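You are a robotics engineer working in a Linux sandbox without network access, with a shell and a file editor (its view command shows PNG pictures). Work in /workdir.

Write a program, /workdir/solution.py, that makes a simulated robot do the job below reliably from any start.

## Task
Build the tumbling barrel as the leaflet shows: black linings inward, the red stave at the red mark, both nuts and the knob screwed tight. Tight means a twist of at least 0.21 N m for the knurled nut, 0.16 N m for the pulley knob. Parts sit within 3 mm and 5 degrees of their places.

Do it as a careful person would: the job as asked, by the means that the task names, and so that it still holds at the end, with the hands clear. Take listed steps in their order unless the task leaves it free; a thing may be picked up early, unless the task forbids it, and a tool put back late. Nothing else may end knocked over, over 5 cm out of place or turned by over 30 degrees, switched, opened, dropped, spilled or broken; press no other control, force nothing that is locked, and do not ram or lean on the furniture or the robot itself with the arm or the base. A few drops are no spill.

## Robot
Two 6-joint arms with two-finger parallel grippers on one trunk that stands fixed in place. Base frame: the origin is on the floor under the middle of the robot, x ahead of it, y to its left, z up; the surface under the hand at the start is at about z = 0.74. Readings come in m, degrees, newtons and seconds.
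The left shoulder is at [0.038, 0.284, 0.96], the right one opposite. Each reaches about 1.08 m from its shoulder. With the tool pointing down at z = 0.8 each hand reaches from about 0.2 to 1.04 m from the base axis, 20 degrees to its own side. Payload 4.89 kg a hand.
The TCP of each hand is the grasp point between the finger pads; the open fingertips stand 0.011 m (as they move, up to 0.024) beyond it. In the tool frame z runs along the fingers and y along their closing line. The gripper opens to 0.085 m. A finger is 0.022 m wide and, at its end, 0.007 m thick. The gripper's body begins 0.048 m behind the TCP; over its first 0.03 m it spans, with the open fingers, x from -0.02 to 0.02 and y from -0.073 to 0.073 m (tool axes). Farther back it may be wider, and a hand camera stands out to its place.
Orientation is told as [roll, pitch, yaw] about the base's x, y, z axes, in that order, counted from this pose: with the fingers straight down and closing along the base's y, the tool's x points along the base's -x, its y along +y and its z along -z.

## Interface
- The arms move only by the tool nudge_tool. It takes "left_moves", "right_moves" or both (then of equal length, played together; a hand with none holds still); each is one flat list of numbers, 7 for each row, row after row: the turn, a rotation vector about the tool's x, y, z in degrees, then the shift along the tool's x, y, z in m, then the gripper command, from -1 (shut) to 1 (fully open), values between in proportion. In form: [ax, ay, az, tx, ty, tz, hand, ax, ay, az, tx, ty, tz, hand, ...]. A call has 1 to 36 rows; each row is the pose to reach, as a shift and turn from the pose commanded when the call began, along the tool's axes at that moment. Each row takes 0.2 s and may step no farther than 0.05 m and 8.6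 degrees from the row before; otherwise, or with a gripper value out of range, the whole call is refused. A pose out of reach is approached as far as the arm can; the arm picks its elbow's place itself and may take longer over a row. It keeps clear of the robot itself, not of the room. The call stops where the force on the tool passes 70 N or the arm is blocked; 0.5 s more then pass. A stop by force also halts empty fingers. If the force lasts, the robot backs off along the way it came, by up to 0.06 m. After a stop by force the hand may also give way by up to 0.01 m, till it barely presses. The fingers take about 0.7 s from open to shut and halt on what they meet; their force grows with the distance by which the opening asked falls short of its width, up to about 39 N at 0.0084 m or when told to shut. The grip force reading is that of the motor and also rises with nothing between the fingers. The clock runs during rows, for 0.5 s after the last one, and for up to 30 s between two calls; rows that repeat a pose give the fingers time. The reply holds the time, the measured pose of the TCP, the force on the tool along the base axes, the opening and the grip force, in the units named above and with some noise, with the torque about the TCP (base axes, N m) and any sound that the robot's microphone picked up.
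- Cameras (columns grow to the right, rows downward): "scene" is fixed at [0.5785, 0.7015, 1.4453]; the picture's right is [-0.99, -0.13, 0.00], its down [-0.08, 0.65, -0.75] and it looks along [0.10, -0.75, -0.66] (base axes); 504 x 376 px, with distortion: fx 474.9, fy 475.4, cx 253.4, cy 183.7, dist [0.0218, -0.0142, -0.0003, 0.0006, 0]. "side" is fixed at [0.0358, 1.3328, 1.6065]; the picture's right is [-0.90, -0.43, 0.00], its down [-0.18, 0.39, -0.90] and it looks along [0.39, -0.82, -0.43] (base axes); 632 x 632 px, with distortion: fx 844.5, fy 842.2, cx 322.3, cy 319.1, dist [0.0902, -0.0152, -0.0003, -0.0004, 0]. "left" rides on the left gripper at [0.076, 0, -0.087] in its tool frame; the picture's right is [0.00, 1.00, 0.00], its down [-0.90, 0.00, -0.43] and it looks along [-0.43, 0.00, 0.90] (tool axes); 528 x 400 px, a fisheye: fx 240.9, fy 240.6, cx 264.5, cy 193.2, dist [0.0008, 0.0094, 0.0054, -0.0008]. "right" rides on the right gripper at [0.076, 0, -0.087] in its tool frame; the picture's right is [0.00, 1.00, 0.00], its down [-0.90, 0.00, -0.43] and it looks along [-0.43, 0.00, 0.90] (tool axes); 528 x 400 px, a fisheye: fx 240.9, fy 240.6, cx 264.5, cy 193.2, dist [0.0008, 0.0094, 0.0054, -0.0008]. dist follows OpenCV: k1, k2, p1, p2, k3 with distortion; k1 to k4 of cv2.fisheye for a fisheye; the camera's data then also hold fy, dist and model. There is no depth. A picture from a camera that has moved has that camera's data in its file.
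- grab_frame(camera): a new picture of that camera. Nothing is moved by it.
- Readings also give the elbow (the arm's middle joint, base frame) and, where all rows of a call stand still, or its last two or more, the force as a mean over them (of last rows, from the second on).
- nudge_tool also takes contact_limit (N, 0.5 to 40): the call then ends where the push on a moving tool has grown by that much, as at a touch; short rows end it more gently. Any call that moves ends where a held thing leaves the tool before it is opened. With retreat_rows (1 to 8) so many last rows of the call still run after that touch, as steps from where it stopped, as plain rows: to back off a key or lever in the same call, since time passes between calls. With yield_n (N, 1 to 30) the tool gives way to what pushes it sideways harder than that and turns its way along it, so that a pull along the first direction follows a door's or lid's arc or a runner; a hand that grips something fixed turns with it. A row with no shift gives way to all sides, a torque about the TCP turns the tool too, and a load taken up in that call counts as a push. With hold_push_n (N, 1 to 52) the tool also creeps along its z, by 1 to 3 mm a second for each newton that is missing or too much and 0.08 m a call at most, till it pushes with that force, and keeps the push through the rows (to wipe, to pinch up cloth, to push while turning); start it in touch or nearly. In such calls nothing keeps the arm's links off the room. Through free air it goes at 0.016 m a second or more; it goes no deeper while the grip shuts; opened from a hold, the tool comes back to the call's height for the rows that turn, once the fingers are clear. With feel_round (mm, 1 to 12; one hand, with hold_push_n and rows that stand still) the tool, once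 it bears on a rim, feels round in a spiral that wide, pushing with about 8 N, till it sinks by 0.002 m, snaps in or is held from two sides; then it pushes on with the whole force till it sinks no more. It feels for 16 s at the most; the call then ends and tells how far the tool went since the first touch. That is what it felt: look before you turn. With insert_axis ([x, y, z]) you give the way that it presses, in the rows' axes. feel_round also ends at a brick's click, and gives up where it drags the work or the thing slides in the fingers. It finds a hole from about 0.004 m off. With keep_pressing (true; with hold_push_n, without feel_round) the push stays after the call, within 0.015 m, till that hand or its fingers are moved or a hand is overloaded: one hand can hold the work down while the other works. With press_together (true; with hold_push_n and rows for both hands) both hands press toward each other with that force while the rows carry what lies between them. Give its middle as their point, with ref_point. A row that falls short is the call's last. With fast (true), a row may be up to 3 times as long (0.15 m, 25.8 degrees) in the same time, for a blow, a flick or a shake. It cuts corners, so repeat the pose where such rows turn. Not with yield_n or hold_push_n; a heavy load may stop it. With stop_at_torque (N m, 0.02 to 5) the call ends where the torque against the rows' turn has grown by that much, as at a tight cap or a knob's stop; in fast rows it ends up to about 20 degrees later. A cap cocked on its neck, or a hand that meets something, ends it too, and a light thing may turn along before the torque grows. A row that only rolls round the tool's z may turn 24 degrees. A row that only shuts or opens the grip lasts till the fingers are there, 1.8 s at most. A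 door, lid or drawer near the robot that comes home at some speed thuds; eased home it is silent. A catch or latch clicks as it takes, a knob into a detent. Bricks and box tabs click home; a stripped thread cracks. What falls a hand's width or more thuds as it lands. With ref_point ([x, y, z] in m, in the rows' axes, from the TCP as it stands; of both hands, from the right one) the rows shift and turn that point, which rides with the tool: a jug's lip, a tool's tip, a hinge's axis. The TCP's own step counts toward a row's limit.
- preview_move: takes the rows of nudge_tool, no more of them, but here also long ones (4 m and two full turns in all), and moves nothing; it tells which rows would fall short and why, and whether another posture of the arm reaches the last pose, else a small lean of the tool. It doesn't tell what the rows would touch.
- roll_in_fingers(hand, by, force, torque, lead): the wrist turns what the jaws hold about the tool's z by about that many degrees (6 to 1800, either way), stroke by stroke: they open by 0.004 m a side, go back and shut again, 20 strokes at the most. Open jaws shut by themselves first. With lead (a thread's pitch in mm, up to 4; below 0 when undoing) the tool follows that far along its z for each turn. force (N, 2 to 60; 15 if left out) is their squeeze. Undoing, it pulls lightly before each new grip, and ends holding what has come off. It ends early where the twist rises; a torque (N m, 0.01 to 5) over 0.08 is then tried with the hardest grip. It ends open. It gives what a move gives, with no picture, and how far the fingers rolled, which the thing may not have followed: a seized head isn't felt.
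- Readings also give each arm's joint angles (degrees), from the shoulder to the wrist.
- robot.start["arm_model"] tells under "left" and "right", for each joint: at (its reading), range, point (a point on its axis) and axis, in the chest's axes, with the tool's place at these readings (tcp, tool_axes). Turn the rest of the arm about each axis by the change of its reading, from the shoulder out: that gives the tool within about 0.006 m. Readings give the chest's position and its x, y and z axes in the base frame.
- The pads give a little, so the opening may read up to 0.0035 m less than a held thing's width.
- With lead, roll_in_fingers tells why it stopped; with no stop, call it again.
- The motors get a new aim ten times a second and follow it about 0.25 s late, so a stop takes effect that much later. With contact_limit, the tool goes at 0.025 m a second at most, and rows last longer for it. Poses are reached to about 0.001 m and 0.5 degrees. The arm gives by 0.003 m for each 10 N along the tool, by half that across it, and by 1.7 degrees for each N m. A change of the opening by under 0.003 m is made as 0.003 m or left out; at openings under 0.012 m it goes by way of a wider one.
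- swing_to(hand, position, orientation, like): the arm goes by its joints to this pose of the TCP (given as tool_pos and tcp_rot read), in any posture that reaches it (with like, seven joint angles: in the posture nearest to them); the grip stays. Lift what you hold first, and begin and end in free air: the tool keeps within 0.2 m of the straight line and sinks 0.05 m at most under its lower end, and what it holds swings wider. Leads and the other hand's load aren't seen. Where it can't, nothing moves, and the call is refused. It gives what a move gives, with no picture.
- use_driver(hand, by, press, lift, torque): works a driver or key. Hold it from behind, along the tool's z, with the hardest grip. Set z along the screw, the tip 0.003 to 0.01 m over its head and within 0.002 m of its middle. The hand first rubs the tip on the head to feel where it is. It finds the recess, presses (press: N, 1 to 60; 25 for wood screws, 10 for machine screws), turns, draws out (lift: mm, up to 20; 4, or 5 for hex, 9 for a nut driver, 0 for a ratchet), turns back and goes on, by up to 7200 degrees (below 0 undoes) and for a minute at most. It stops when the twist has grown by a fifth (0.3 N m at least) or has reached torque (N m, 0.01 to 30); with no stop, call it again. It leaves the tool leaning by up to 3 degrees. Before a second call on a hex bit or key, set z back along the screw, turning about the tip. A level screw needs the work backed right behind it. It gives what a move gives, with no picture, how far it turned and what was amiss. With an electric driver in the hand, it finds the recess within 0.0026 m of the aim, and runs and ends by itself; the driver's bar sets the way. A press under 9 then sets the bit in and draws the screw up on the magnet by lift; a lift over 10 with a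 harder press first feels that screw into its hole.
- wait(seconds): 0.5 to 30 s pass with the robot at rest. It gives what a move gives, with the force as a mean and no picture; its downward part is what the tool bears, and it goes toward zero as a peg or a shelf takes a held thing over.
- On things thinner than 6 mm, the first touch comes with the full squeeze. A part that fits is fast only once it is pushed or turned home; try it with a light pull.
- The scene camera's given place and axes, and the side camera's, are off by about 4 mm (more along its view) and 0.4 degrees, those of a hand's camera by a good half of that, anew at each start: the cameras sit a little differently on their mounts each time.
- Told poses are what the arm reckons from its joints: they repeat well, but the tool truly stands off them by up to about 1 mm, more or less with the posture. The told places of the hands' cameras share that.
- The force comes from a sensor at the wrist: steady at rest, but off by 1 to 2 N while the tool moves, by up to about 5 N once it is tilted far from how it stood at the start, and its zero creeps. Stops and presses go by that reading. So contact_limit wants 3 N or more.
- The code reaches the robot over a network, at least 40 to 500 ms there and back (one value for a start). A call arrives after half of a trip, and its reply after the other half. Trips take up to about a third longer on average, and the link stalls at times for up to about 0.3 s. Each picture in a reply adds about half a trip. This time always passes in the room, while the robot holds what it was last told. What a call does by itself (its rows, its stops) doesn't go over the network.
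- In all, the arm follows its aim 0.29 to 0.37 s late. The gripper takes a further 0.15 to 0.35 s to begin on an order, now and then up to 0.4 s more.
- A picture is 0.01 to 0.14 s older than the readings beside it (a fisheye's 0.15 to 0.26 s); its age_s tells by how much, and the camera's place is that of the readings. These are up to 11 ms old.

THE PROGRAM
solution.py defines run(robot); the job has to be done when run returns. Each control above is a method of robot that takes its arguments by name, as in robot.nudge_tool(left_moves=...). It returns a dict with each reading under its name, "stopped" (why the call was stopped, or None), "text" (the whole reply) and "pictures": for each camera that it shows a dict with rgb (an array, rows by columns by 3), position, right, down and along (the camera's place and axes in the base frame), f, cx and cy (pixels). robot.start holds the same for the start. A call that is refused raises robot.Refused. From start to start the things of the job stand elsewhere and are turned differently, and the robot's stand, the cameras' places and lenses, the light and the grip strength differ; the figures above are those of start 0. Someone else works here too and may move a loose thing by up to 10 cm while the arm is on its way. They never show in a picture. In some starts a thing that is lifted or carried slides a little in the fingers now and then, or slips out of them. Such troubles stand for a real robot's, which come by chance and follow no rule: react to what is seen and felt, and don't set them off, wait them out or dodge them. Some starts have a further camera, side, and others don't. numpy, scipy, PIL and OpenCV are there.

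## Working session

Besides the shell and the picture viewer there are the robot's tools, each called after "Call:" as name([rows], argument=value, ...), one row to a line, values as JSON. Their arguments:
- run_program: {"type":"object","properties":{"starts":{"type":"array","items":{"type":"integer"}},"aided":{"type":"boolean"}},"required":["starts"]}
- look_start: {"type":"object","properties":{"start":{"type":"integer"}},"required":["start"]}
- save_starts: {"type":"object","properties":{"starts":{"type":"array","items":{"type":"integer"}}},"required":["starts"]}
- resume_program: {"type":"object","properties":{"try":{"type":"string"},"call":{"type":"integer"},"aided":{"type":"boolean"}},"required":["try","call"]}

Start 0 reads:
t: 0.0
left_tool_pos: [0.5711, 0.2037, 1.081]
left_tcp_rot: [0.0, 0.0, 0.0]
left_ft_force: [0.0, 0.0, 0.0]
left_torque: [0.0, 0.0, 0.0]
left_grip_width: 0.0851
left_gripper_force: 0.1
left_joint angles: [9.0, 6.9, 0.0, 91.7, 98.6, 90.0, 9.0]
left_elbow: [0.1092, 0.4051, 1.3818]
right_tool_pos: [0.5711, -0.302, 1.0888]
right_tcp_rot: [0.0, 0.0, 0.0]
right_ft_force: [0.0, 0.0, 0.0]
right_torque: [0.0, 0.0, 0.0]
right_grip_width: 0.0851
right_gripper_force: 0.1
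right_joint angles: [-1.8, 2.5, 0.0, 95.4, 97.9, 90.0, -1.8]
right_elbow: [0.079, -0.414, 1.3849]
chest position: [-0.0001, 0.0, 0.9599]
chest axes: [[1.0, -0.0002, 0.0], [0.0002, 1.0, 0.0], [0.0, 0.0, 1.0]]
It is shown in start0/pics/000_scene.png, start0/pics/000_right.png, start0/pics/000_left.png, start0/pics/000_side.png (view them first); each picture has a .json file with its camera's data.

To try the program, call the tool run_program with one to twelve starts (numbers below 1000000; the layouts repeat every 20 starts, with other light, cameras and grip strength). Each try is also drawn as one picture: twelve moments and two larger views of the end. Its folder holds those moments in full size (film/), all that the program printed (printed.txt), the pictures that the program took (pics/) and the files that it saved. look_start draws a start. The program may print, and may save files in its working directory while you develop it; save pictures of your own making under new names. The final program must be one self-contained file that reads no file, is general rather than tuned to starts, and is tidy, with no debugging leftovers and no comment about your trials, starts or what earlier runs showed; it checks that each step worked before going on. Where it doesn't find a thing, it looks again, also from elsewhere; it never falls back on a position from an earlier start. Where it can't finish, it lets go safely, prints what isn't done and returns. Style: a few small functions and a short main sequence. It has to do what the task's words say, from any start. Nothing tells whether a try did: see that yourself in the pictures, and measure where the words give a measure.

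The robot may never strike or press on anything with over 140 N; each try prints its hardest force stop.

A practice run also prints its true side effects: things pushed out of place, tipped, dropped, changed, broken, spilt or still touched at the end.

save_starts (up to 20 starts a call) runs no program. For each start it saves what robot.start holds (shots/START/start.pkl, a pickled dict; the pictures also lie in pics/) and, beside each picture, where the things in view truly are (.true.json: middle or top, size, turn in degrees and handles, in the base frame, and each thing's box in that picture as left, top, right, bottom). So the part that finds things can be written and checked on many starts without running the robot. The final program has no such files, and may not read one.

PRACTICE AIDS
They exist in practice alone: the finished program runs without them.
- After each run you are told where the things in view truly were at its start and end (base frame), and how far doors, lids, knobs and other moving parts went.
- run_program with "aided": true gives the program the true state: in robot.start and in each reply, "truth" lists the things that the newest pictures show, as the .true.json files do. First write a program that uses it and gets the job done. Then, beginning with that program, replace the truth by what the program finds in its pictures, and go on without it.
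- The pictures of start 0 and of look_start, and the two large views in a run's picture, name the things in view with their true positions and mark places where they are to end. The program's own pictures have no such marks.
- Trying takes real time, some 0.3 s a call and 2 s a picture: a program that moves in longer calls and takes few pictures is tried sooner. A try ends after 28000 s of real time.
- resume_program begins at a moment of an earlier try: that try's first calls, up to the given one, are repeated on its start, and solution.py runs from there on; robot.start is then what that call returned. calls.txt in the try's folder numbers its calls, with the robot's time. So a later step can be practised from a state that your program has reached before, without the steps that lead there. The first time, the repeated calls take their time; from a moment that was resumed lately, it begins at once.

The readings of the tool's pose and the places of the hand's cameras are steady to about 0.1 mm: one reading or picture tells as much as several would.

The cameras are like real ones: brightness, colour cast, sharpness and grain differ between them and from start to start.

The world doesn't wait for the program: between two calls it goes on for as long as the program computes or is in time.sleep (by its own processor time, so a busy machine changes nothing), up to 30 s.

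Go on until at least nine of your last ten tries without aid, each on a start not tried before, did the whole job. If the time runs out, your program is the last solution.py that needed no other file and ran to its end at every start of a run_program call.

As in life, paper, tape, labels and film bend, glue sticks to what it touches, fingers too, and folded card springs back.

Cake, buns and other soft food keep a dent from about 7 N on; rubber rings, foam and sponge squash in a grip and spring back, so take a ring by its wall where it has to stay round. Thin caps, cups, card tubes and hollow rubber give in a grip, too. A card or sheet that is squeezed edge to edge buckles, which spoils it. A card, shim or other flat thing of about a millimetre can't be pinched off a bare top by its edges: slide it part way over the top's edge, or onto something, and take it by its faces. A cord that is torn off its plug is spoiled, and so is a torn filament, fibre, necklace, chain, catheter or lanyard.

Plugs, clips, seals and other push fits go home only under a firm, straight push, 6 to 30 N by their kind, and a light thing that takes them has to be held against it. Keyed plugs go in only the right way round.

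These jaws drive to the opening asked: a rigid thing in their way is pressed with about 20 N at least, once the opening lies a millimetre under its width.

```bash
cd /workdir; ls -laR . | head -50; cat start0/pics/*.json; nproc; free -g; python3 -c "import cv2, scipy, numpy; print(cv2.__version__, scipy.__version__, numpy.__version__)"; pip list 2>/dev/null
```

```text
.:
total 16
drwxr-xr-x  4 agent agent 4096 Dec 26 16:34 .
drwxr-xr-x 22 root  root  4096 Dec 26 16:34 ..
drwxr-xr-x  2 agent agent 4096 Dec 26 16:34 pics
drwxr-xr-x  3 agent agent 4096 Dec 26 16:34 start0

./pics:
total 8
drwxr-xr-x 2 agent agent 4096 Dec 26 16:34 .
drwxr-xr-x 4 agent agent 4096 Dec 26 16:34 ..

./start0:
total 12
drwxr-xr-x 3 agent agent 4096 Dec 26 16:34 .
drwxr-xr-x 4 agent agent 4096 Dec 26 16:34 ..
drwxr-xr-x 2 agent agent 4096 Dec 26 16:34 pics

./start0/pics:
total 1456
drwxr-xr-x 2 agent agent   4096 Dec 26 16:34 .
drwxr-xr-x 3 agent agent   4096 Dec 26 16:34 ..
-rw-r--r-- 1 agent agent    273 Jan  1  1970 000_left.json
-rw-r--r-- 1 agent agent 301196 Jan  1  1970 000_left.png
-rw-r--r-- 1 agent agent    272 Jan  1  1970 000_right.json
-rw-r--r-- 1 agent agent 306653 Jan  1  1970 000_right.png
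-rw-r--r-- 1 agent agent    276 Jan  1  1970 000_scene.json
-rw-r--r-- 1 agent agent 314045 Jan  1  1970 000_scene.png
-rw-r--r-- 1 agent agent    279 Jan  1  1970 000_side.json
-rw-r--r-- 1 agent agent 540649 Jan  1  1970 000_side.png
{"position": [0.4949, 0.2034, 1.1676], "right": [-0.0003, 1.0, -0.0007], "down": [0.9033, 0.0006, 0.4291], "along": [0.4291, -0.0005, -0.9033], "f": 240.9, "cx": 264.5, "cy": 193.2, "fy": 240.6, "dist": [0.0008, 0.0094, 0.0054, -0.0008], "model": "fisheye", "age_s": 0.217}{"position": [0.4957, -0.3028, 1.1754], "right": [-0.0007, 1.0, -0.001], "down": [0.9031, 0.001, 0.4295], "along": [0.4295, -0.0005, -0.9031], "f": 240.9, "cx": 264.5, "cy": 193.2, "fy": 240.6, "dist": [0.0008, 0.0094, 0.0054, -0.0008], "model": "fisheye", "age_s": 0.191}{"position": [0.5785, 0.7015, 1.4453], "right": [-0.992, -0.1263, 0.0], "down": [-0.0831, 0.6532, -0.7526], "along": [0.095, -0.7465, -0.6585], "f": 474.9, "cx": 253.4, "cy": 183.7, "fy": 475.4, "dist": [0.0218, -0.0142, -0.0003, 0.0006, 0], "model": "radial", "age_s": 0.137}{"position": [0.0358, 1.3328, 1.6065], "right": [-0.9034, -0.4288, 0.0], "down": [-0.1838, 0.3873, -0.9035], "along": [0.3874, -0.8162, -0.4287], "f": 844.5, "cx": 322.3, "cy": 319.1, "fy": 842.2, "dist": [0.0902, -0.0152, -0.0003, -0.0004, 0], "model": "radial", "age_s": 0.114}2
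               total        used        free      shared  buff/cache   available
Mem:               3           0           3           0           0           3
Swap:              0           0           0
4.12.0 1.16.1 2.3.5
```

View /workdir/start0/pics/000_scene.png

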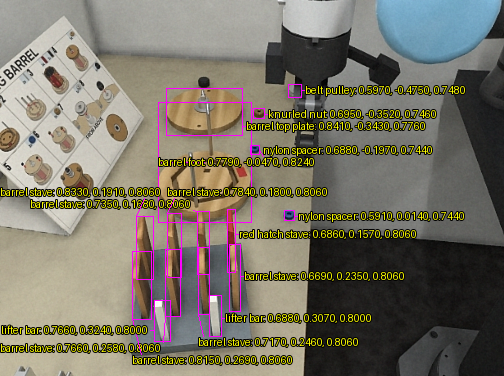

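View /workdir/start0/pics/000_right.png

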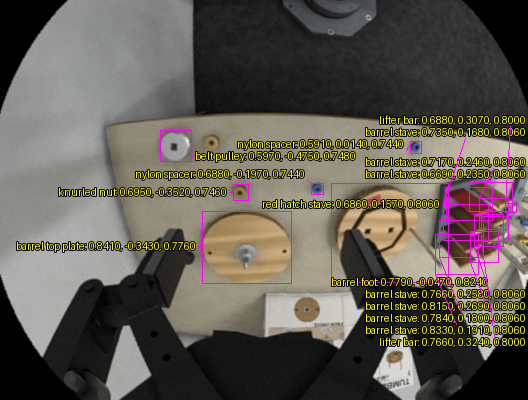

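View /workdir/start0/pics/000_left.png

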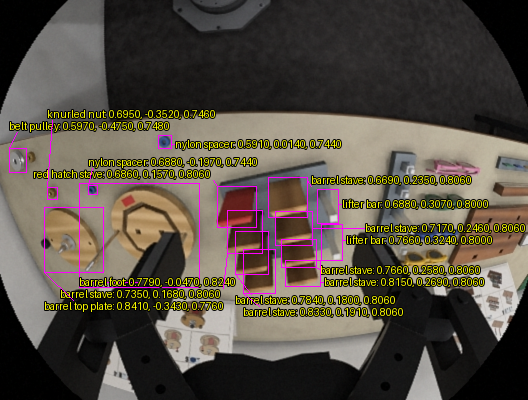

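View /workdir/start0/pics/000_side.png

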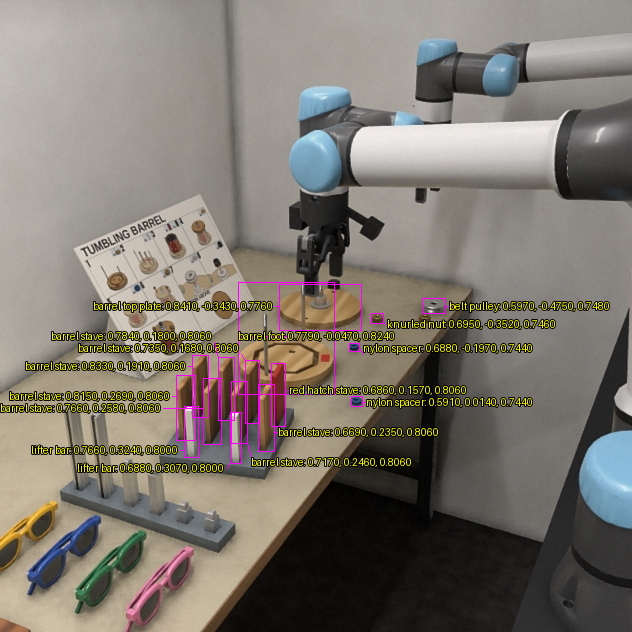

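Call:
save_starts(starts=[0,1,2,3,4,5,6,7,8,9,10,11,12,13,14,15,16,17,18,19])

```text
shots/0: start.pkl, pics/000_scene.true.json, pics/000_right.true.json, pics/000_left.true.json, pics/000_side.true.json
shots/1: start.pkl, pics/000_scene.true.json, pics/000_right.true.json, pics/000_left.true.json, pics/000_side.true.json
shots/2: start.pkl, pics/000_scene.true.json, pics/000_right.true.json, pics/000_left.true.json, pics/000_side.true.json
shots/3: start.pkl, pics/000_scene.true.json, pics/000_right.true.json, pics/000_left.true.json, pics/000_side.true.json
shots/4: start.pkl, pics/000_scene.true.json, pics/000_right.true.json, pics/000_left.true.json, pics/000_side.true.json
shots/5: start.pkl, pics/000_scene.true.json, pics/000_right.true.json, pics/000_left.true.json, pics/000_side.true.json
shots/6: start.pkl, pics/000_scene.true.json, pics/000_right.true.json, pics/000_left.true.json, pics/000_side.true.json
shots/7: start.pkl, pics/000_scene.true.json, pics/000_right.true.json, pics/000_left.true.json, pics/000_side.true.json
shots/8: start.pkl, pics/000_scene.true.json, pics/000_right.true.json, pics/000_left.true.json, pics/000_side.true.json
shots/9: start.pkl, pics/000_scene.true.json, pics/000_right.true.json, pics/000_left.true.json, pics/000_side.true.json
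shots/10: start.pkl, pics/000_scene.true.json, pics/000_right.true.json, pics/000_left.true.json, pics/000_side.true.json
shots/11: start.pkl, pics/000_scene.true.json, pics/000_right.true.json, pics/000_left.true.json, pics/000_side.true.json
shots/12: start.pkl, pics/000_scene.true.json, pics/000_right.true.json, pics/000_left.true.json, pics/000_side.true.json
shots/13: start.pkl, pics/000_scene.true.json, pics/000_right.true.json, pics/000_left.true.json, pics/000_side.true.json
shots/14: start.pkl, pics/000_scene.true.json, pics/000_right.true.json, pics/000_left.true.json, pics/000_side.true.json
shots/15: start.pkl, pics/000_scene.true.json, pics/000_right.true.json, pics/000_left.true.json, pics/000_side.true.json
shots/16: start.pkl, pics/000_scene.true.json, pics/000_right.true.json, pics/000_left.true.json, pics/000_side.true.json
shots/17: start.pkl, pics/000_scene.true.json, pics/000_right.true.json, pics/000_left.true.json, pics/000_side.true.json
shots/18: start.pkl, pics/000_scene.true.json, pics/000_right.true.json, pics/000_left.true.json, pics/000_side.true.json
shots/19: start.pkl, pics/000_scene.true.json, pics/000_right.true.json, pics/000_left.true.json, pics/000_side.true.json
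```

```bash
cd /workdir; ls shots/0 shots/0/pics; python3 - <<'E'
import pickle, json
s=pickle.load(open('shots/0/start.pkl','rb'))
for k,v in s.items():
    if k=='pictures':
        for c,p in v.items():
            print(c,{a:(b if a!='rgb' else b.shape) for a,b in p.items()})
    else: print(k,v)
for c in ['right']:
    t=json.load(open(f'shots/0/pics/000_{c}.true.json'))
    print(json.dumps(t))
E
```

```text
shots/0:
pics
start.pkl

shots/0/pics:
000_left.json
000_left.png
000_left.true.json
000_right.json
000_right.png
000_right.true.json
000_scene.json
000_scene.png
000_scene.true.json
000_side.json
000_side.png
000_side.true.json
stopped None
text t: 0.0
left_tool_pos: [0.5711, 0.2037, 1.081]
left_tcp_rot: [0.0, 0.0, 0.0]
left_ft_force: [0.0, 0.0, 0.0]
left_torque: [0.0, 0.0, 0.0]
left_grip_width: 0.0851
left_gripper_force: 0.1
left_joint angles: [9.0, 6.9, 0.0, 91.7, 98.6, 90.0, 9.0]
left_elbow: [0.1092, 0.4051, 1.3818]
right_tool_pos: [0.5711, -0.302, 1.0888]
right_tcp_rot: [0.0, 0.0, 0.0]
right_ft_force: [0.0, 0.0, 0.0]
right_torque: [0.0, 0.0, 0.0]
right_grip_width: 0.0851
right_gripper_force: 0.1
right_joint angles: [-1.8, 2.5, 0.0, 95.4, 97.9, 90.0, -1.8]
right_elbow: [0.079, -0.414, 1.3849]
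chest position: [-0.0001, 0.0, 0.9599]
chest axes: [[1.0, -0.0002, 0.0], [0.0002, 1.0, 0.0], [0.0, 0.0, 1.0]]
t 0.0
left_tool_pos [0.5711, 0.2037, 1.081]
left_tcp_rot [0.0, 0.0, 0.0]
left_ft_force [0.0, 0.0, 0.0]
left_torque [0.0, 0.0, 0.0]
left_grip_width 0.0851
left_gripper_force 0.1
left_joint angles [9.0, 6.9, 0.0, 91.7, 98.6, 90.0, 9.0]
left_elbow [0.1092, 0.4051, 1.3818]
right_tool_pos [0.5711, -0.302, 1.0888]
right_tcp_rot [0.0, 0.0, 0.0]
right_ft_force [0.0, 0.0, 0.0]
right_torque [0.0, 0.0, 0.0]
right_grip_width 0.0851
right_gripper_force 0.1
right_joint angles [-1.8, 2.5, 0.0, 95.4, 97.9, 90.0, -1.8]
right_elbow [0.079, -0.414, 1.3849]
chest position [-0.0001, 0.0, 0.9599]
chest axes [[1.0, -0.0002, 0.0], [0.0002, 1.0, 0.0], [0.0, 0.0, 1.0]]
scene {'position': array([0.5785, 0.7015, 1.4453]), 'right': array([-0.992 , -0.1263,  0.    ]), 'down': array([-0.0831,  0.6532, -0.7526]), 'along': array([ 0.095 , -0.7465, -0.6585]), 'f': 474.9, 'cx': 253.4, 'cy': 183.7, 'fy': 475.4, 'dist': array([ 0.0218, -0.0142, -0.0003,  0.0006,  0.    ]), 'model': 'radial', 'age_s': 0.137, 'rgb': (376, 504, 3)}
right {'position': array([ 0.4957, -0.3028,  1.1754]), 'right': array([-7.e-04,  1.e+00, -1.e-03]), 'down': array([0.9031, 0.001 , 0.4295]), 'along': array([ 4.295e-01, -5.000e-04, -9.031e-01]), 'f': 240.9, 'cx': 264.5, 'cy': 193.2, 'fy': 240.6, 'dist': array([ 0.0008,  0.0094,  0.0054, -0.0008]), 'model': 'fisheye', 'age_s': 0.191, 'rgb': (400, 528, 3)}
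left {'position': array([0.4949, 0.2034, 1.1676]), 'right': array([-3.e-04,  1.e+00, -7.e-04]), 'down': array([9.033e-01, 6.000e-04, 4.291e-01]), 'along': array([ 4.291e-01, -5.000e-04, -9.033e-01]), 'f': 240.9, 'cx': 264.5, 'cy': 193.2, 'fy': 240.6, 'dist': array([ 0.0008,  0.0094,  0.0054, -0.0008]), 'model': 'fisheye', 'age_s': 0.217, 'rgb': (400, 528, 3)}
side {'position': array([0.0358, 1.3328, 1.6065]), 'right': array([-0.9034, -0.4288,  0.    ]), 'down': array([-0.1838,  0.3873, -0.9035]), 'along': array([ 0.3874, -0.8162, -0.4287]), 'f': 844.5, 'cx': 322.3, 'cy': 319.1, 'fy': 842.2, 'dist': array([ 0.0902, -0.0152, -0.0003, -0.0004,  0.    ]), 'model': 'radial', 'age_s': 0.114, 'rgb': (632, 632, 3)}
arm_model {'left': {'at': [8.96, 6.9, 0.0, 91.72, 98.63, 89.98, 8.97], 'range': [[-170.0, 170.0], [-95.0, 112.0], [0.0, 0.0], [2.0, 164.0], [-66.0, 273.0], [-170.0, 170.0], [-175.0, 175.0]], 'point': [[0.06, 0.42, 0.0], [0.0385, 0.2837, 0.0], [0.0385, 0.2837, 0.0], [0.1094, 0.4051, 0.4219], [0.4922, 0.3447, 0.3631], [0.4724, 0.2193, 0.3631], [0.5712, 0.2037, 0.2631]], 'axis': [[0.0, 0.0, -1.0], [0.1558, 0.9878, 0.0], [0.0, 0.0, 0.0], [0.1558, 0.9878, 0.0], [-0.1558, -0.9878, 0.0], [0.9878, -0.1558, 0.0], [0.0, 0.0003, 1.0]], 'slides': [False, False, False, False, False, False, False], 'tcp': [0.5712, 0.2036, 0.1211], 'tool_axes': [[-1.0, -0.0001, 0.0], [-0.0001, 1.0, -0.0003], [0.0, -0.0003, -1.0]]}, 'right': {'at': [-1.8, 2.52, 0.0, 95.38, 97.93, 90.01, -1.82], 'range': [[-170.0, 170.0], [-95.0, 112.0], [0.0, 0.0], [2.0, 164.0], [-66.0, 273.0], [-170.0, 170.0], [-175.0, 175.0]], 'point': [[0.06, -0.42, 0.0], [0.0643, -0.2821, 0.0], [0.0643, -0.2821, 0.0], [0.0789, -0.4136, 0.4246], [0.467, -0.4258, 0.3707], [0.471, -0.2988, 0.3707], [0.571, -0.302, 0.2707]], 'axis':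 [[0.0, 0.0, 1.0], [0.0313, 0.9995, 0.0], [0.0, 0.0, 0.0], [0.0313, 0.9995, 0.0], [-0.0313, -0.9995, 0.0], [-0.9995, 0.0313, -0.0005], [0.0005, -0.0003, -1.0]], 'slides': [False, False, False, False, False, False, False], 'tcp': [0.571, -0.302, 0.1287], 'tool_axes': [[-1.0, -0.0005, -0.0005], [-0.0005, 1.0, -0.0003], [0.0005, -0.0003, -1.0]]}}
{"time_s": 0.0, "things": [{"name": "barrel foot", "centre": [0.779, -0.047, 0.824], "size": [0.2, 0.2, 0.168], "yaw": -89.0, "tilt": 0, "foot_top_z": [0.74, 0.908], "box": [331, 183, 448, 282]}, {"name": "barrel stave", "centre": [0.669, 0.235, 0.806], "size": [0.055, 0.01, 0.12], "yaw": 103.0, "tilt": 0, "foot_top_z": [0.746, 0.866], "box": [469, 182, 512, 211]}, {"name": "barrel stave", "centre": [0.717, 0.246, 0.806], "size": [0.055, 0.01, 0.12], "yaw": 103.0, "tilt": 0, "foot_top_z": [0.746, 0.866], "box": [479, 198, 508, 229]}, {"name": "barrel stave", "centre": [0.766, 0.258, 0.806], "size": [0.055, 0.01, 0.12], "yaw": 103.0, "tilt": 0, "foot_top_z": [0.746, 0.866], "box": [474, 214, 503, 246]}, {"name": "barrel stave", "centre": [0.815, 0.269, 0.806], "size": [0.055, 0.01, 0.12], "yaw": 103.0, "tilt": 0, "foot_top_z": [0.746, 0.866], "box": [470, 231, 498, 262]}, {"name": "red hatch stave", "centre": [0.686, 0.157, 0.806], "size": [0.055, 0.01, 0.12], "yaw": 103.0, "tilt": 0, "foot_top_z": [0.746, 0.866], "box": [446, 187, 492, 220]}, {"name": "barrel stave", "centre": [0.735, 0.168, 0.806], "size": [0.055, 0.01, 0.12], "yaw": 103.0, "tilt": 0, "foot_top_z": [0.746, 0.866], "box": [443, 204, 488, 240]}, {"name": "barrel stave", "centre": [0.784, 0.18, 0.806], "size": [0.055, 0.01, 0.12], "yaw": 103.0, "tilt": 0, "foot_top_z": [0.746, 0.866], "box": [439, 220, 483, 257]}, {"name": "barrel stave", "centre": [0.833, 0.191, 0.806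], "size": [0.055, 0.01, 0.12], "yaw": 103.0, "tilt": 0, "foot_top_z": [0.746, 0.866], "box": [435, 234, 478, 274]}, {"name": "lifter bar", "centre": [0.688, 0.307, 0.8], "size": [0.012, 0.012, 0.108], "yaw": -77.0, "tilt": 0, "foot_top_z": [0.746, 0.854], "box": [505, 203, 516, 212]}, {"name": "lifter bar", "centre": [0.766, 0.324, 0.8], "size": [0.012, 0.012, 0.108], "yaw": -77.0, "tilt": 0, "foot_top_z": [0.746, 0.854], "box": [481, 216, 508, 241]}, {"name": "barrel top plate", "centre": [0.841, -0.343, 0.776], "size": [0.2, 0.2, 0.072], "yaw": -87.0, "tilt": 0, "foot_top_z": [0.74, 0.812], "box": [202, 211, 291, 283]}, {"name": "nylon spacer", "centre": [0.591, 0.014, 0.744], "size": [0.022, 0.022, 0.009], "yaw": 117.0, "tilt": 0, "foot_top_z": [0.74, 0.749], "box": [410, 141, 421, 153]}, {"name": "nylon spacer", "centre": [0.688, -0.197, 0.744], "size": [0.022, 0.022, 0.009], "yaw": 82.0, "tilt": 0, "foot_top_z": [0.74, 0.749], "box": [311, 183, 323, 194]}, {"name": "belt pulley", "centre": [0.597, -0.475, 0.748], "size": [0.055, 0.055, 0.016], "yaw": -9.0, "tilt": 0, "foot_top_z": [0.74, 0.756], "box": [160, 130, 191, 161]}, {"name": "knurled nut", "centre": [0.695, -0.352, 0.746], "size": [0.028, 0.028, 0.013], "yaw": -25.0, "tilt": 0, "foot_top_z": [0.74, 0.753], "box": [233, 184, 248, 200]}]}
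```

```bash
cd /workdir; mkdir -p v; python3 - <<'E'
import pickle, json, cv2, numpy as np
s=pickle.load(open('shots/0/start.pkl','rb'))
im=s['pictures']['side']['rgb']
cv2.imwrite('v/a.png',cv2.resize(im[180:400,50:290,::-1],None,fx=5,fy=5,interpolation=cv2.INTER_CUBIC))
ims=[]
for i in range(20):
    s=pickle.load(open(f'shots/{i}/start.pkl','rb'))
    print(i,{c:(p['rgb'].shape,round(p['f']),np.round(p['position'],2).tolist()) for c,p in s['pictures'].items()}, s['left_tool_pos'], s['right_tool_pos'])
    ims.append(cv2.resize(s['pictures']['scene']['rgb'][:,:,::-1],(400,300)))
cv2.imwrite('v/b.png',np.vstack([np.hstack(ims[i*4:i*4+4]) for i in range(5)]))
E
```

```text
0 {'scene': ((376, 504, 3), 475, [0.58, 0.7, 1.45]), 'right': ((400, 528, 3), 241, [0.5, -0.3, 1.18]), 'left': ((400, 528, 3), 241, [0.49, 0.2, 1.17]), 'side': ((632, 632, 3), 844, [0.04, 1.33, 1.61])} [0.5711, 0.2037, 1.081] [0.5711, -0.302, 1.0888]
1 {'scene': ((376, 504, 3), 508, [0.74, 0.94, 1.69]), 'right': ((400, 528, 3), 241, [0.61, -0.32, 1.11]), 'left': ((400, 528, 3), 241, [0.48, 0.22, 1.15]), 'side': ((632, 632, 3), 557, [0.35, 0.71, 1.28])} [0.5562, 0.2218, 1.064] [0.6881, -0.3178, 1.0199]
2 {'scene': ((376, 504, 3), 440, [0.85, 0.47, 1.55]), 'right': ((400, 528, 3), 241, [0.43, -0.32, 1.15]), 'left': ((400, 528, 3), 241, [0.47, 0.12, 1.09]), 'side': ((632, 632, 3), 570, [0.17, 0.66, 1.21])} [0.5482, 0.1184, 1.0081] [0.5064, -0.3245, 1.0621]
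3 {'scene': ((376, 504, 3), 503, [0.68, 0.85, 1.63]), 'right': ((400, 528, 3), 241, [0.62, -0.36, 1.08]), 'left': ((400, 528, 3), 241, [0.32, 0.61, 1.15]), 'side': ((632, 632, 3), 676, [0.39, 0.08, 1.97])} [0.3941, 0.6098, 1.0662] [0.6949, -0.3643, 0.9903]
4 {'scene': ((376, 504, 3), 398, [0.61, 0.49, 1.65]), 'right': ((400, 528, 3), 241, [0.58, -0.25, 1.14]), 'left': ((400, 528, 3), 241, [0.49, 0.2, 1.15]), 'side': ((632, 632, 3), 836, [0.08, 0.94, 1.3])} [0.5621, 0.2003, 1.0652] [0.652, -0.2538, 1.0553]
5 {'scene': ((376, 504, 3), 397, [0.86, 0.56, 1.55]), 'right': ((400, 528, 3), 241, [0.55, -0.25, 1.18]), 'left': ((400, 528, 3), 241, [0.43, 0.31, 1.09]), 'side': ((632, 632, 3), 844, [-0.8, 2.19, 1.68])} [0.5086, 0.3088, 1.0039] [0.6291, -0.2457, 1.0934]
6 {'scene': ((376, 504, 3), 404, [0.67, 0.74, 1.44]), 'right': ((400, 528, 3), 241, [0.49, -0.26, 1.09]), 'left': ((400, 528, 3), 241, [0.55, 0.29, 1.18]), 'side': ((632, 632, 3), 789, [0.33, 1.18, 1.16])} [0.6247, 0.2913, 1.0939] [0.5637, -0.2638, 1.0057]
7 {'scene': ((376, 504, 3), 508, [0.29, 0.69, 1.4]), 'right': ((400, 528, 3), 241, [0.58, -0.23, 1.13]), 'left': ((400, 528, 3), 241, [0.44, 0.22, 1.15]), 'side': ((632, 632, 3), 679, [0.93, 0.86, 1.13])} [0.5144, 0.2212, 1.0671] [0.6578, -0.2328, 1.0466]
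8 {'scene': ((376, 504, 3), 394, [0.98, 0.37, 1.57]), 'right': ((400, 528, 3), 241, [0.51, -0.38, 1.08]), 'left': ((400, 528, 3), 241, [0.46, 0.18, 1.13]), 'side': ((632, 632, 3), 560, [0.39, 0.63, 1.21])} [0.5321, 0.1766, 1.0472] [0.5855, -0.375, 0.9941]
9 {'scene': ((376, 504, 3), 508, [0.19, 0.6, 1.45]), 'right': ((400, 528, 3), 241, [0.49, -0.41, 1.17]), 'left': ((400, 528, 3), 241, [0.46, 0.16, 1.17]), 'side': ((632, 632, 3), 844, [-0.23, 1.23, 1.62])} [0.5355, 0.1654, 1.0881] [0.562, -0.4104, 1.0873]
10 {'scene': ((376, 504, 3), 508, [0.87, 0.66, 2.0]), 'right': ((400, 528, 3), 241, [0.5, -0.32, 1.07]), 'left': ((400, 528, 3), 241, [0.47, 0.26, 1.11]), 'side': ((632, 632, 3), 844, [0.02, 1.04, 1.37])} [0.5425, 0.2649, 1.0207] [0.5706, -0.3159, 0.9864]
11 {'scene': ((376, 504, 3), 463, [0.5, 0.72, 1.41]), 'right': ((400, 528, 3), 241, [0.55, -0.2, 1.16]), 'left': ((400, 528, 3), 241, [0.47, 0.26, 1.17]), 'side': ((632, 632, 3), 844, [-0.26, 1.36, 1.29])} [0.5455, 0.2643, 1.0835] [0.6245, -0.2031, 1.0761]
12 {'scene': ((376, 504, 3), 508, [0.33, 0.64, 1.78]), 'right': ((400, 528, 3), 241, [0.56, -0.36, 1.17]), 'left': ((400, 528, 3), 241, [0.32, 0.6, 1.14]), 'side': ((632, 632, 3), 844, [0.37, 1.06, 1.14])} [0.3966, 0.5976, 1.052] [0.6334, -0.3615, 1.0822]
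13 {'scene': ((376, 504, 3), 508, [0.09, 0.58, 1.39]), 'right': ((400, 528, 3), 241, [0.48, -0.22, 1.13]), 'left': ((400, 528, 3), 241, [0.55, 0.29, 1.18]), 'side': ((632, 632, 3), 844, [-0.28, 1.26, 1.49])} [0.6215, 0.2869, 1.0936] [0.5606, -0.2224, 1.0475]
14 {'scene': ((376, 504, 3), 426, [0.76, 0.48, 1.62]), 'right': ((400, 528, 3), 241, [0.57, -0.42, 1.15]), 'left': ((400, 528, 3), 241, [0.5, 0.18, 1.14]), 'side': ((632, 632, 3), 574, [0.32, 0.67, 1.15])} [0.5759, 0.1771, 1.0572] [0.6497, -0.4255, 1.0599]
15 {'scene': ((376, 504, 3), 447, [0.82, 0.68, 1.44]), 'right': ((400, 528, 3), 241, [0.51, -0.21, 1.12]), 'left': ((400, 528, 3), 241, [0.51, 0.21, 1.15]), 'side': ((632, 632, 3), 807, [0.55, 1.18, 1.16])} [0.5859, 0.2111, 1.0592] [0.5867, -0.2113, 1.0309]
16 {'scene': ((376, 504, 3), 399, [0.99, 0.49, 1.62]), 'right': ((400, 528, 3), 241, [0.53, -0.3, 1.16]), 'left': ((400, 528, 3), 241, [0.45, 0.2, 1.13]), 'side': ((632, 632, 3), 835, [0.19, 1.06, 1.34])} [0.5219, 0.205, 1.0387] [0.604, -0.3055, 1.0767]
17 {'scene': ((376, 504, 3), 414, [0.62, 0.52, 1.64]), 'right': ((400, 528, 3), 241, [0.49, -0.27, 1.16]), 'left': ((400, 528, 3), 241, [0.46, 0.3, 1.14]), 'side': ((632, 632, 3), 844, [-0.06, 0.94, 1.25])} [0.5363, 0.2974, 1.05] [0.5702, -0.2671, 1.0686]
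18 {'scene': ((376, 504, 3), 435, [0.92, 0.41, 1.61]), 'right': ((400, 528, 3), 241, [0.54, -0.24, 1.09]), 'left': ((400, 528, 3), 241, [0.47, 0.33, 1.13]), 'side': ((632, 632, 3), 807, [0.15, 1.05, 1.4])} [0.5495, 0.3337, 1.0423] [0.6109, -0.2395, 1.0056]
19 {'scene': ((376, 504, 3), 468, [0.72, 0.81, 1.72]), 'right': ((400, 528, 3), 241, [0.45, -0.19, 1.17]), 'left': ((400, 528, 3), 241, [0.32, 0.61, 1.1]), 'side': ((632, 632, 3), 844, [0.39, 1.06, 1.22])} [0.3962, 0.6128, 1.0155] [0.5282, -0.1885, 1.0844]
```

View /workdir/v/a.png

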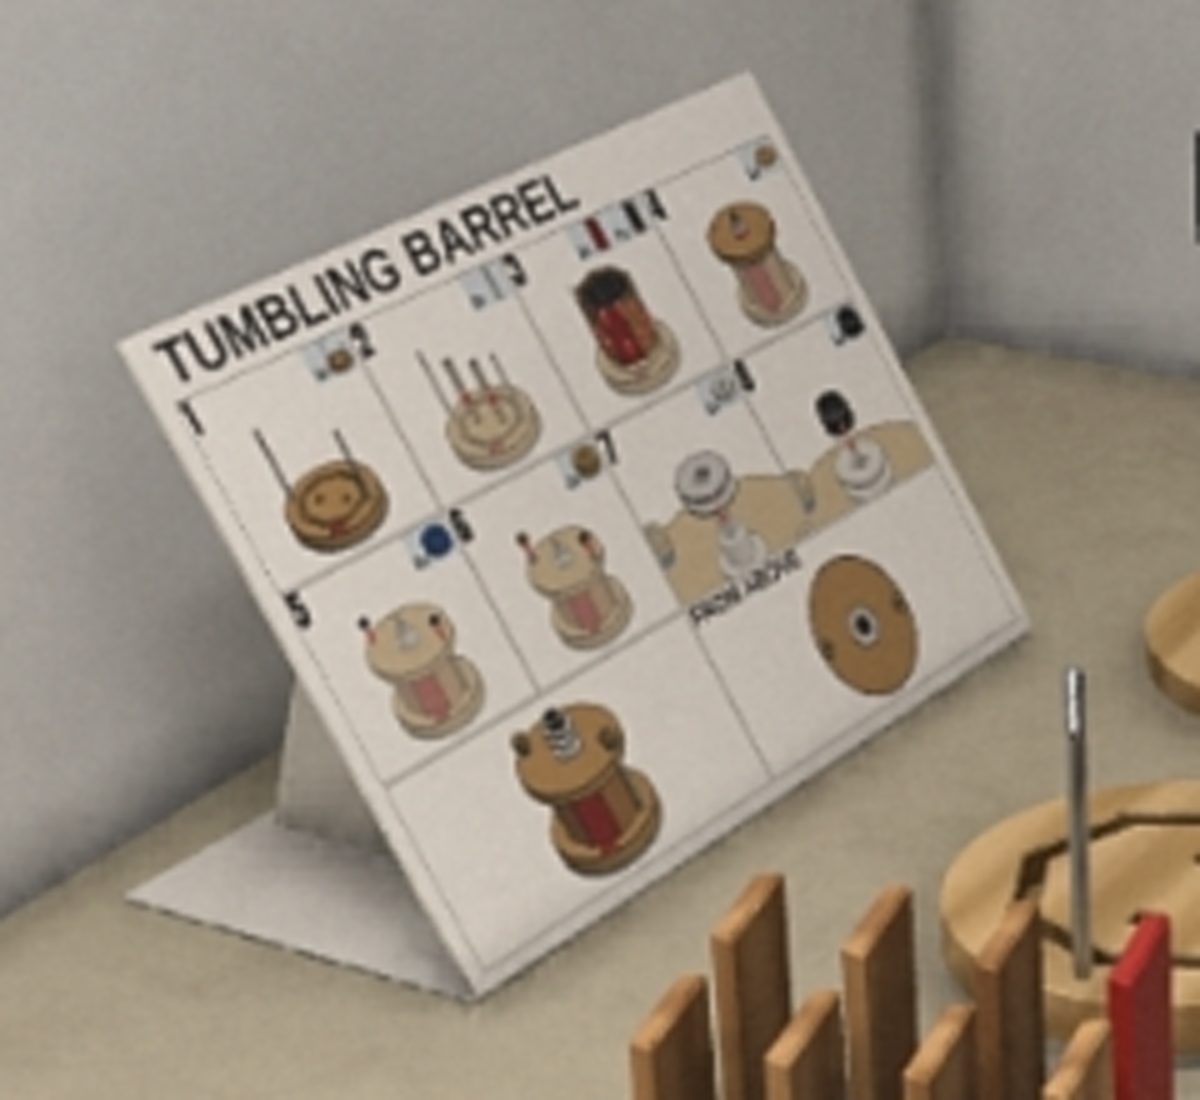

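View /workdir/v/b.png

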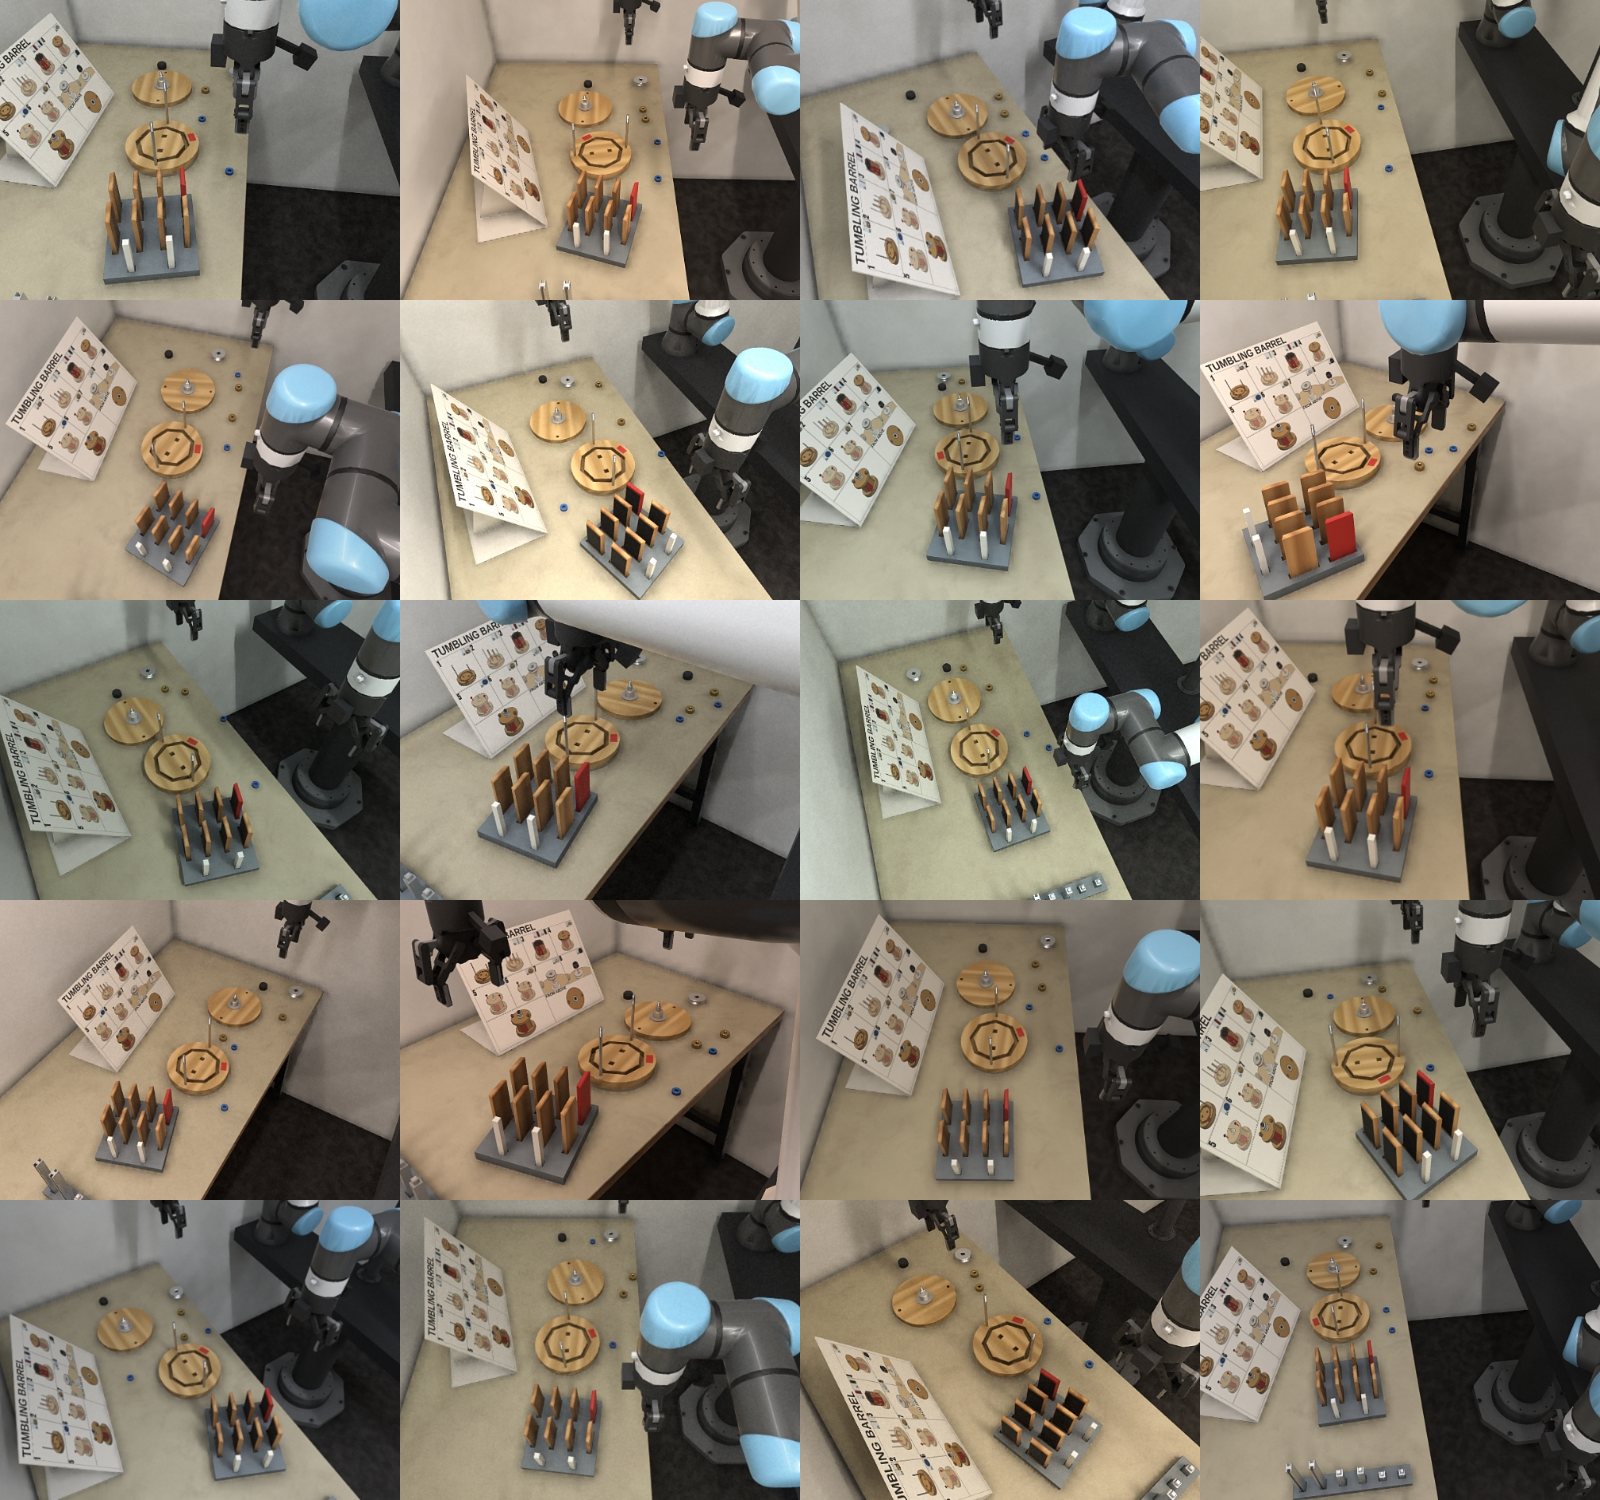

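```bash
cd /workdir; cat > truth.py <<'E'
import json,glob
def truth(i):
    out=[]
    for f in sorted(glob.glob(f'/workdir/shots/{i}/pics/*.true.json')):
        for t in json.load(open(f))['things']:
            if not any(o['name']==t['name'] and o['centre']==t['centre'] for o in out): out.append(t)
    return out
E
python3 - <<'E'
from truth import truth
sz={}
for i in range(20):
    T=truth(i)
    s=f'{i}: '
    for n,a in [('barrel foot','F'),('barrel top plate','T'),('red hatch stave','R'),('nylon spacer','s'),('knurled nut','n'),('belt pulley','p'),('pulley knob','k')]:
        for t in T:
            if t['name']==n: s+=f"{a}({t['centre'][0]:.2f},{t['centre'][1]:.2f}"+(f",{t['yaw']:.0f}" if a in 'FTR' else '')+") "
    for t in T: sz.setdefault(t['name'],set()).add((tuple(t['size']),tuple(t['foot_top_z'])))
    print(s)
for k,v in sz.items(): print(k,v)
E
```

```text
0: F(0.78,-0.05,-89) T(0.84,-0.34,-87) R(0.69,0.16,103) s(0.59,0.01) s(0.69,-0.20) n(0.69,-0.35) p(0.60,-0.47) 
1: F(0.78,-0.01,13) T(0.84,-0.26,-93) R(0.68,0.23,75) s(0.58,-0.09) s(0.59,0.08) n(0.62,-0.26) p(0.62,-0.45) 
2: F(0.58,-0.13,-86) T(0.60,-0.36,-87) R(0.47,0.12,73) s(0.44,-0.19) s(0.44,-0.08) n(0.46,-0.30) p(0.85,-0.39) 
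3: F(0.74,-0.01,-82) T(0.76,-0.26,-164) R(0.69,0.21,83) s(0.55,-0.16) s(0.57,0.11) n(0.54,-0.23) p(0.64,-0.48) 
4: F(0.84,-0.00,-104) T(0.87,-0.26,7) R(0.67,0.22,75) s(0.71,-0.39) s(0.67,-0.06) n(0.68,-0.18) p(0.80,-0.47) 
5: F(0.61,0.00,-93) T(0.67,-0.25,-110) R(0.59,0.18,113) s(0.77,0.09) s(0.41,0.03) n(0.46,-0.16) p(0.56,-0.46) 
6: F(0.71,-0.00,80) T(0.73,-0.25,-87) R(0.61,0.22,75) s(0.53,0.18) s(0.54,-0.07) n(0.58,-0.35) p(0.80,-0.49) 
7: F(0.86,-0.00,-100) T(0.85,-0.26,-90) R(0.67,0.26,59) s(0.63,-0.22) s(0.69,-0.18) n(0.68,-0.09) p(0.91,-0.53) 
8: F(0.78,-0.11,-86) T(0.82,-0.33,-92) R(0.72,0.11,71) s(0.61,0.07) s(0.56,-0.19) n(0.61,-0.37) p(0.68,-0.53) 
9: F(0.71,-0.05,-79) T(0.73,-0.31,-171) R(0.58,0.12,101) s(0.55,-0.31) s(0.49,-0.44) n(0.55,-0.37) p(0.84,-0.54) 
10: F(0.72,-0.02,-84) T(0.75,-0.26,-92) R(0.62,0.17,91) s(0.54,-0.03) s(0.49,0.05) n(0.60,-0.27) p(0.87,-0.43) 
11: F(0.62,0.02,-88) T(0.68,-0.25,77) R(0.52,0.21,82) s(0.47,0.09) s(0.48,-0.18) n(0.46,-0.25) p(0.50,-0.43) 
12: F(0.77,-0.05,-86) T(0.80,-0.38,83) R(0.74,0.15,110) s(0.71,-0.20) s(0.62,0.03) n(0.76,-0.22) p(0.64,-0.57) 
13: F(0.61,-0.06,-77) T(0.65,-0.31,-92) R(0.53,0.14,113) s(0.43,-0.08) s(0.45,-0.28) n(0.50,-0.28) p(0.63,-0.50) 
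14: F(0.80,-0.08,-93) T(0.83,-0.32,-7) R(0.76,0.15,91) s(0.69,-0.22) s(0.60,-0.07) n(0.64,-0.31) p(0.62,-0.54) 
15: F(0.75,-0.02,179) T(0.73,-0.25,-94) R(0.65,0.16,114) s(0.59,0.02) s(0.83,-0.39) n(0.56,-0.24) p(0.68,-0.47) 
16: F(0.72,-0.02,-89) T(0.83,-0.30,-89) R(0.61,0.23,66) s(0.57,-0.13) s(0.90,-0.10) n(0.66,-0.15) p(0.57,-0.37) 
17: F(0.73,0.01,-90) T(0.72,-0.25,-71) R(0.65,0.23,84) s(0.59,0.00) s(0.66,-0.45) n(0.55,-0.20) p(0.59,-0.48) 
18: F(0.58,-0.00,-83) T(0.68,-0.30,175) R(0.60,0.18,102) s(0.44,0.19) s(0.43,0.00) n(0.51,-0.23) p(0.47,-0.39) 
19: F(0.82,-0.03,84) T(0.84,-0.26,1) R(0.73,0.19,93) s(0.66,-0.05) s(0.65,0.04) n(0.69,-0.24) p(0.79,-0.43) 
barrel foot {((0.2, 0.2, 0.168), (0.74, 0.908))}
barrel stave {((0.055, 0.01, 0.12), (0.746, 0.866))}
red hatch stave {((0.055, 0.01, 0.12), (0.746, 0.866))}
lifter bar {((0.012, 0.012, 0.108), (0.746, 0.854))}
barrel top plate {((0.2, 0.2, 0.072), (0.74, 0.812))}
nylon spacer {((0.022, 0.022, 0.009), (0.74, 0.749))}
belt pulley {((0.055, 0.055, 0.016), (0.74, 0.756))}
knurled nut {((0.028, 0.028, 0.013), (0.74, 0.753))}
```

Call:
look_start(start=15)

```text
t: 0.0
left_tool_pos: [0.5859, 0.2111, 1.0592]
left_tcp_rot: [0.0, 0.0, 0.0]
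left_ft_force: [0.0, 0.0, 0.0]
left_torque: [0.0, 0.0, 0.0]
left_grip_width: 0.0851
left_gripper_force: 0.0
left_joint angles: [8.0, 8.9, 0.0, 92.7, 101.6, 90.0, 8.0]
left_elbow: [0.1241, 0.4039, 1.38]
right_tool_pos: [0.5867, -0.2113, 1.0309]
right_tcp_rot: [0.0, 0.0, 0.0]
right_ft_force: [0.0, 0.0, 0.0]
right_torque: [0.0, 0.0, 0.0]
right_grip_width: 0.0851
right_gripper_force: 0.1
right_joint angles: [7.9, 9.9, 0.0, 95.8, 105.7, 90.0, 7.9]
right_elbow: [0.131, -0.4031, 1.3791]
chest position: [-0.0001, 0.0002, 0.96]
chest axes: [[1.0, -0.0002, 0.0], [0.0002, 1.0, 0.0], [0.0, 0.0, 1.0]]
pictures: runs/002_start15/pics/000_scene.png, runs/002_start15/pics/000_right.png, runs/002_start15/pics/000_left.png, runs/002_start15/pics/000_side.png
```

View /workdir/runs/002_start15/pics/000_right.png

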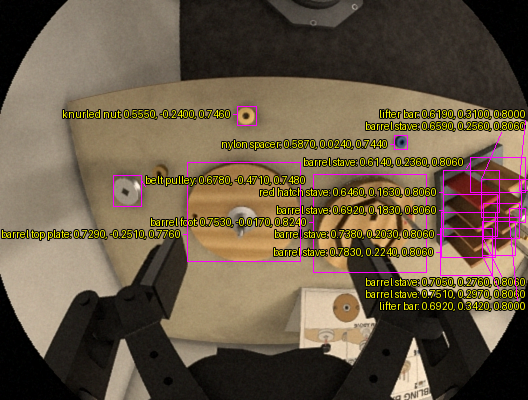

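```bash
cd /workdir; cat > solution.py <<'E'
import numpy as np, pickle
from scipy.spatial.transform import Rotation as Rot
R0=np.diag([-1.,1.,-1.])
def rpy(r,p,y): return Rot.from_euler('xyz',[r,p,y],degrees=True).as_matrix()@R0
class Bot:
    def __init__(s,robot):
        s.r=robot; s.last=robot.start; s.grip={'left':1.,'right':1.}; s.n=0
    def pose(s,h): return np.array(s.last[h+'_tool_pos']), rpy(*s.last[h+'_tcp_rot'])
    def move(s,h,p,R=None,grip=None,step=0.04,**kw):
        p0,Ra=s.pose(h)
        if R is None: R=Ra
        if grip is not None: s.grip[h]=grip
        d=Ra.T@(np.array(p)-p0); w=Rot.from_matrix(Ra.T@R).as_rotvec(degrees=True)
        n=int(max(1,np.ceil(np.linalg.norm(d)/step),np.ceil(np.linalg.norm(w)/8)))
        rows=[]
        for i in range(1,n+1): rows+=list(w*i/n)+list(d*i/n)+[s.grip[h]]
        s.last=s.r.nudge_tool(**{h+'_moves':[float(x) for x in rows]},**kw)
        print(h,np.round(p,4),s.last[h+'_tool_pos'],s.last[h+'_tcp_rot'],s.last['stopped'],s.last['t'],list(s.last.get('pictures',{})))
        return s.last
    def snap(s,cam,name):
        s.last=s.r.wait(seconds=0.5)
        r=s.r.grab_frame(camera=cam)
        pickle.dump(r,open(f'{name}.pkl','wb'))
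        return r
def run(robot):
    b=Bot(robot)
    T=robot.start['truth']
    T=T['things'] if isinstance(T,dict) else T
    def c(n,k=0): return np.array([t for t in T if t['name']==n][k]['centre'])
    F=c('barrel foot'); P=c('barrel top plate'); R=c('red hatch stave')
    r=b.move('left',[R[0]-0.03,R[1]+0.06,0.98],rpy(0,0,0)); print(r['text']); print(r.keys()); r=b.snap('left','rack'); print(r['text']); print(r.keys())
    b.move('left',[R[0]+0.12,R[1]+0.06,0.98],rpy(0,0,0)); b.snap('left','rack2')
    b.move('left',[F[0]-0.0,F[1],0.96],rpy(0,0,0)); b.snap('left','foot')
    b.move('left',[F[0]-0.03,F[1],0.86],rpy(0,0,0),grip=-1); b.snap('left','foot2')
    b.move('left',[F[0]-0.03,F[1],0.98],rpy(0,0,0),grip=1)
    b.move('left',[0.55,0.3,1.05],rpy(0,0,0))
    b.move('right',[P[0]-0.03,P[1],0.9],rpy(0,0,0)); b.snap('right','plate')
    b.move('right',[P[0]-0.06,P[1],0.82],rpy(0,-30,0)); b.snap('right','plate2')
    b.move('right',[P[0]-0.06,P[1],0.9],rpy(0,0,0))
    for n in ['knurled nut','belt pulley','nylon spacer']:
        q=c(n,-1)
        b.move('right',[q[0],q[1],0.9],rpy(0,0,0))
        b.move('right',[q[0],q[1],0.78],rpy(0,0,0)); b.snap('right',n.split()[1])
        b.move('right',[q[0],q[1],0.9],rpy(0,0,0))
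    b.move('right',[0.85,-0.5,0.85],rpy(0,0,0)); b.snap('right','knob')
    b.move('right',[0.85,-0.5,1.0],rpy(0,0,0))
    b.move('right',[0.93,-0.12,0.98],rpy(0,-25,0)); b.snap('right','leaf')
    b.move('right',[0.93,-0.02,0.98],rpy(0,-25,0)); b.snap('right','leaf2')
E
```

```text
(no output)
```

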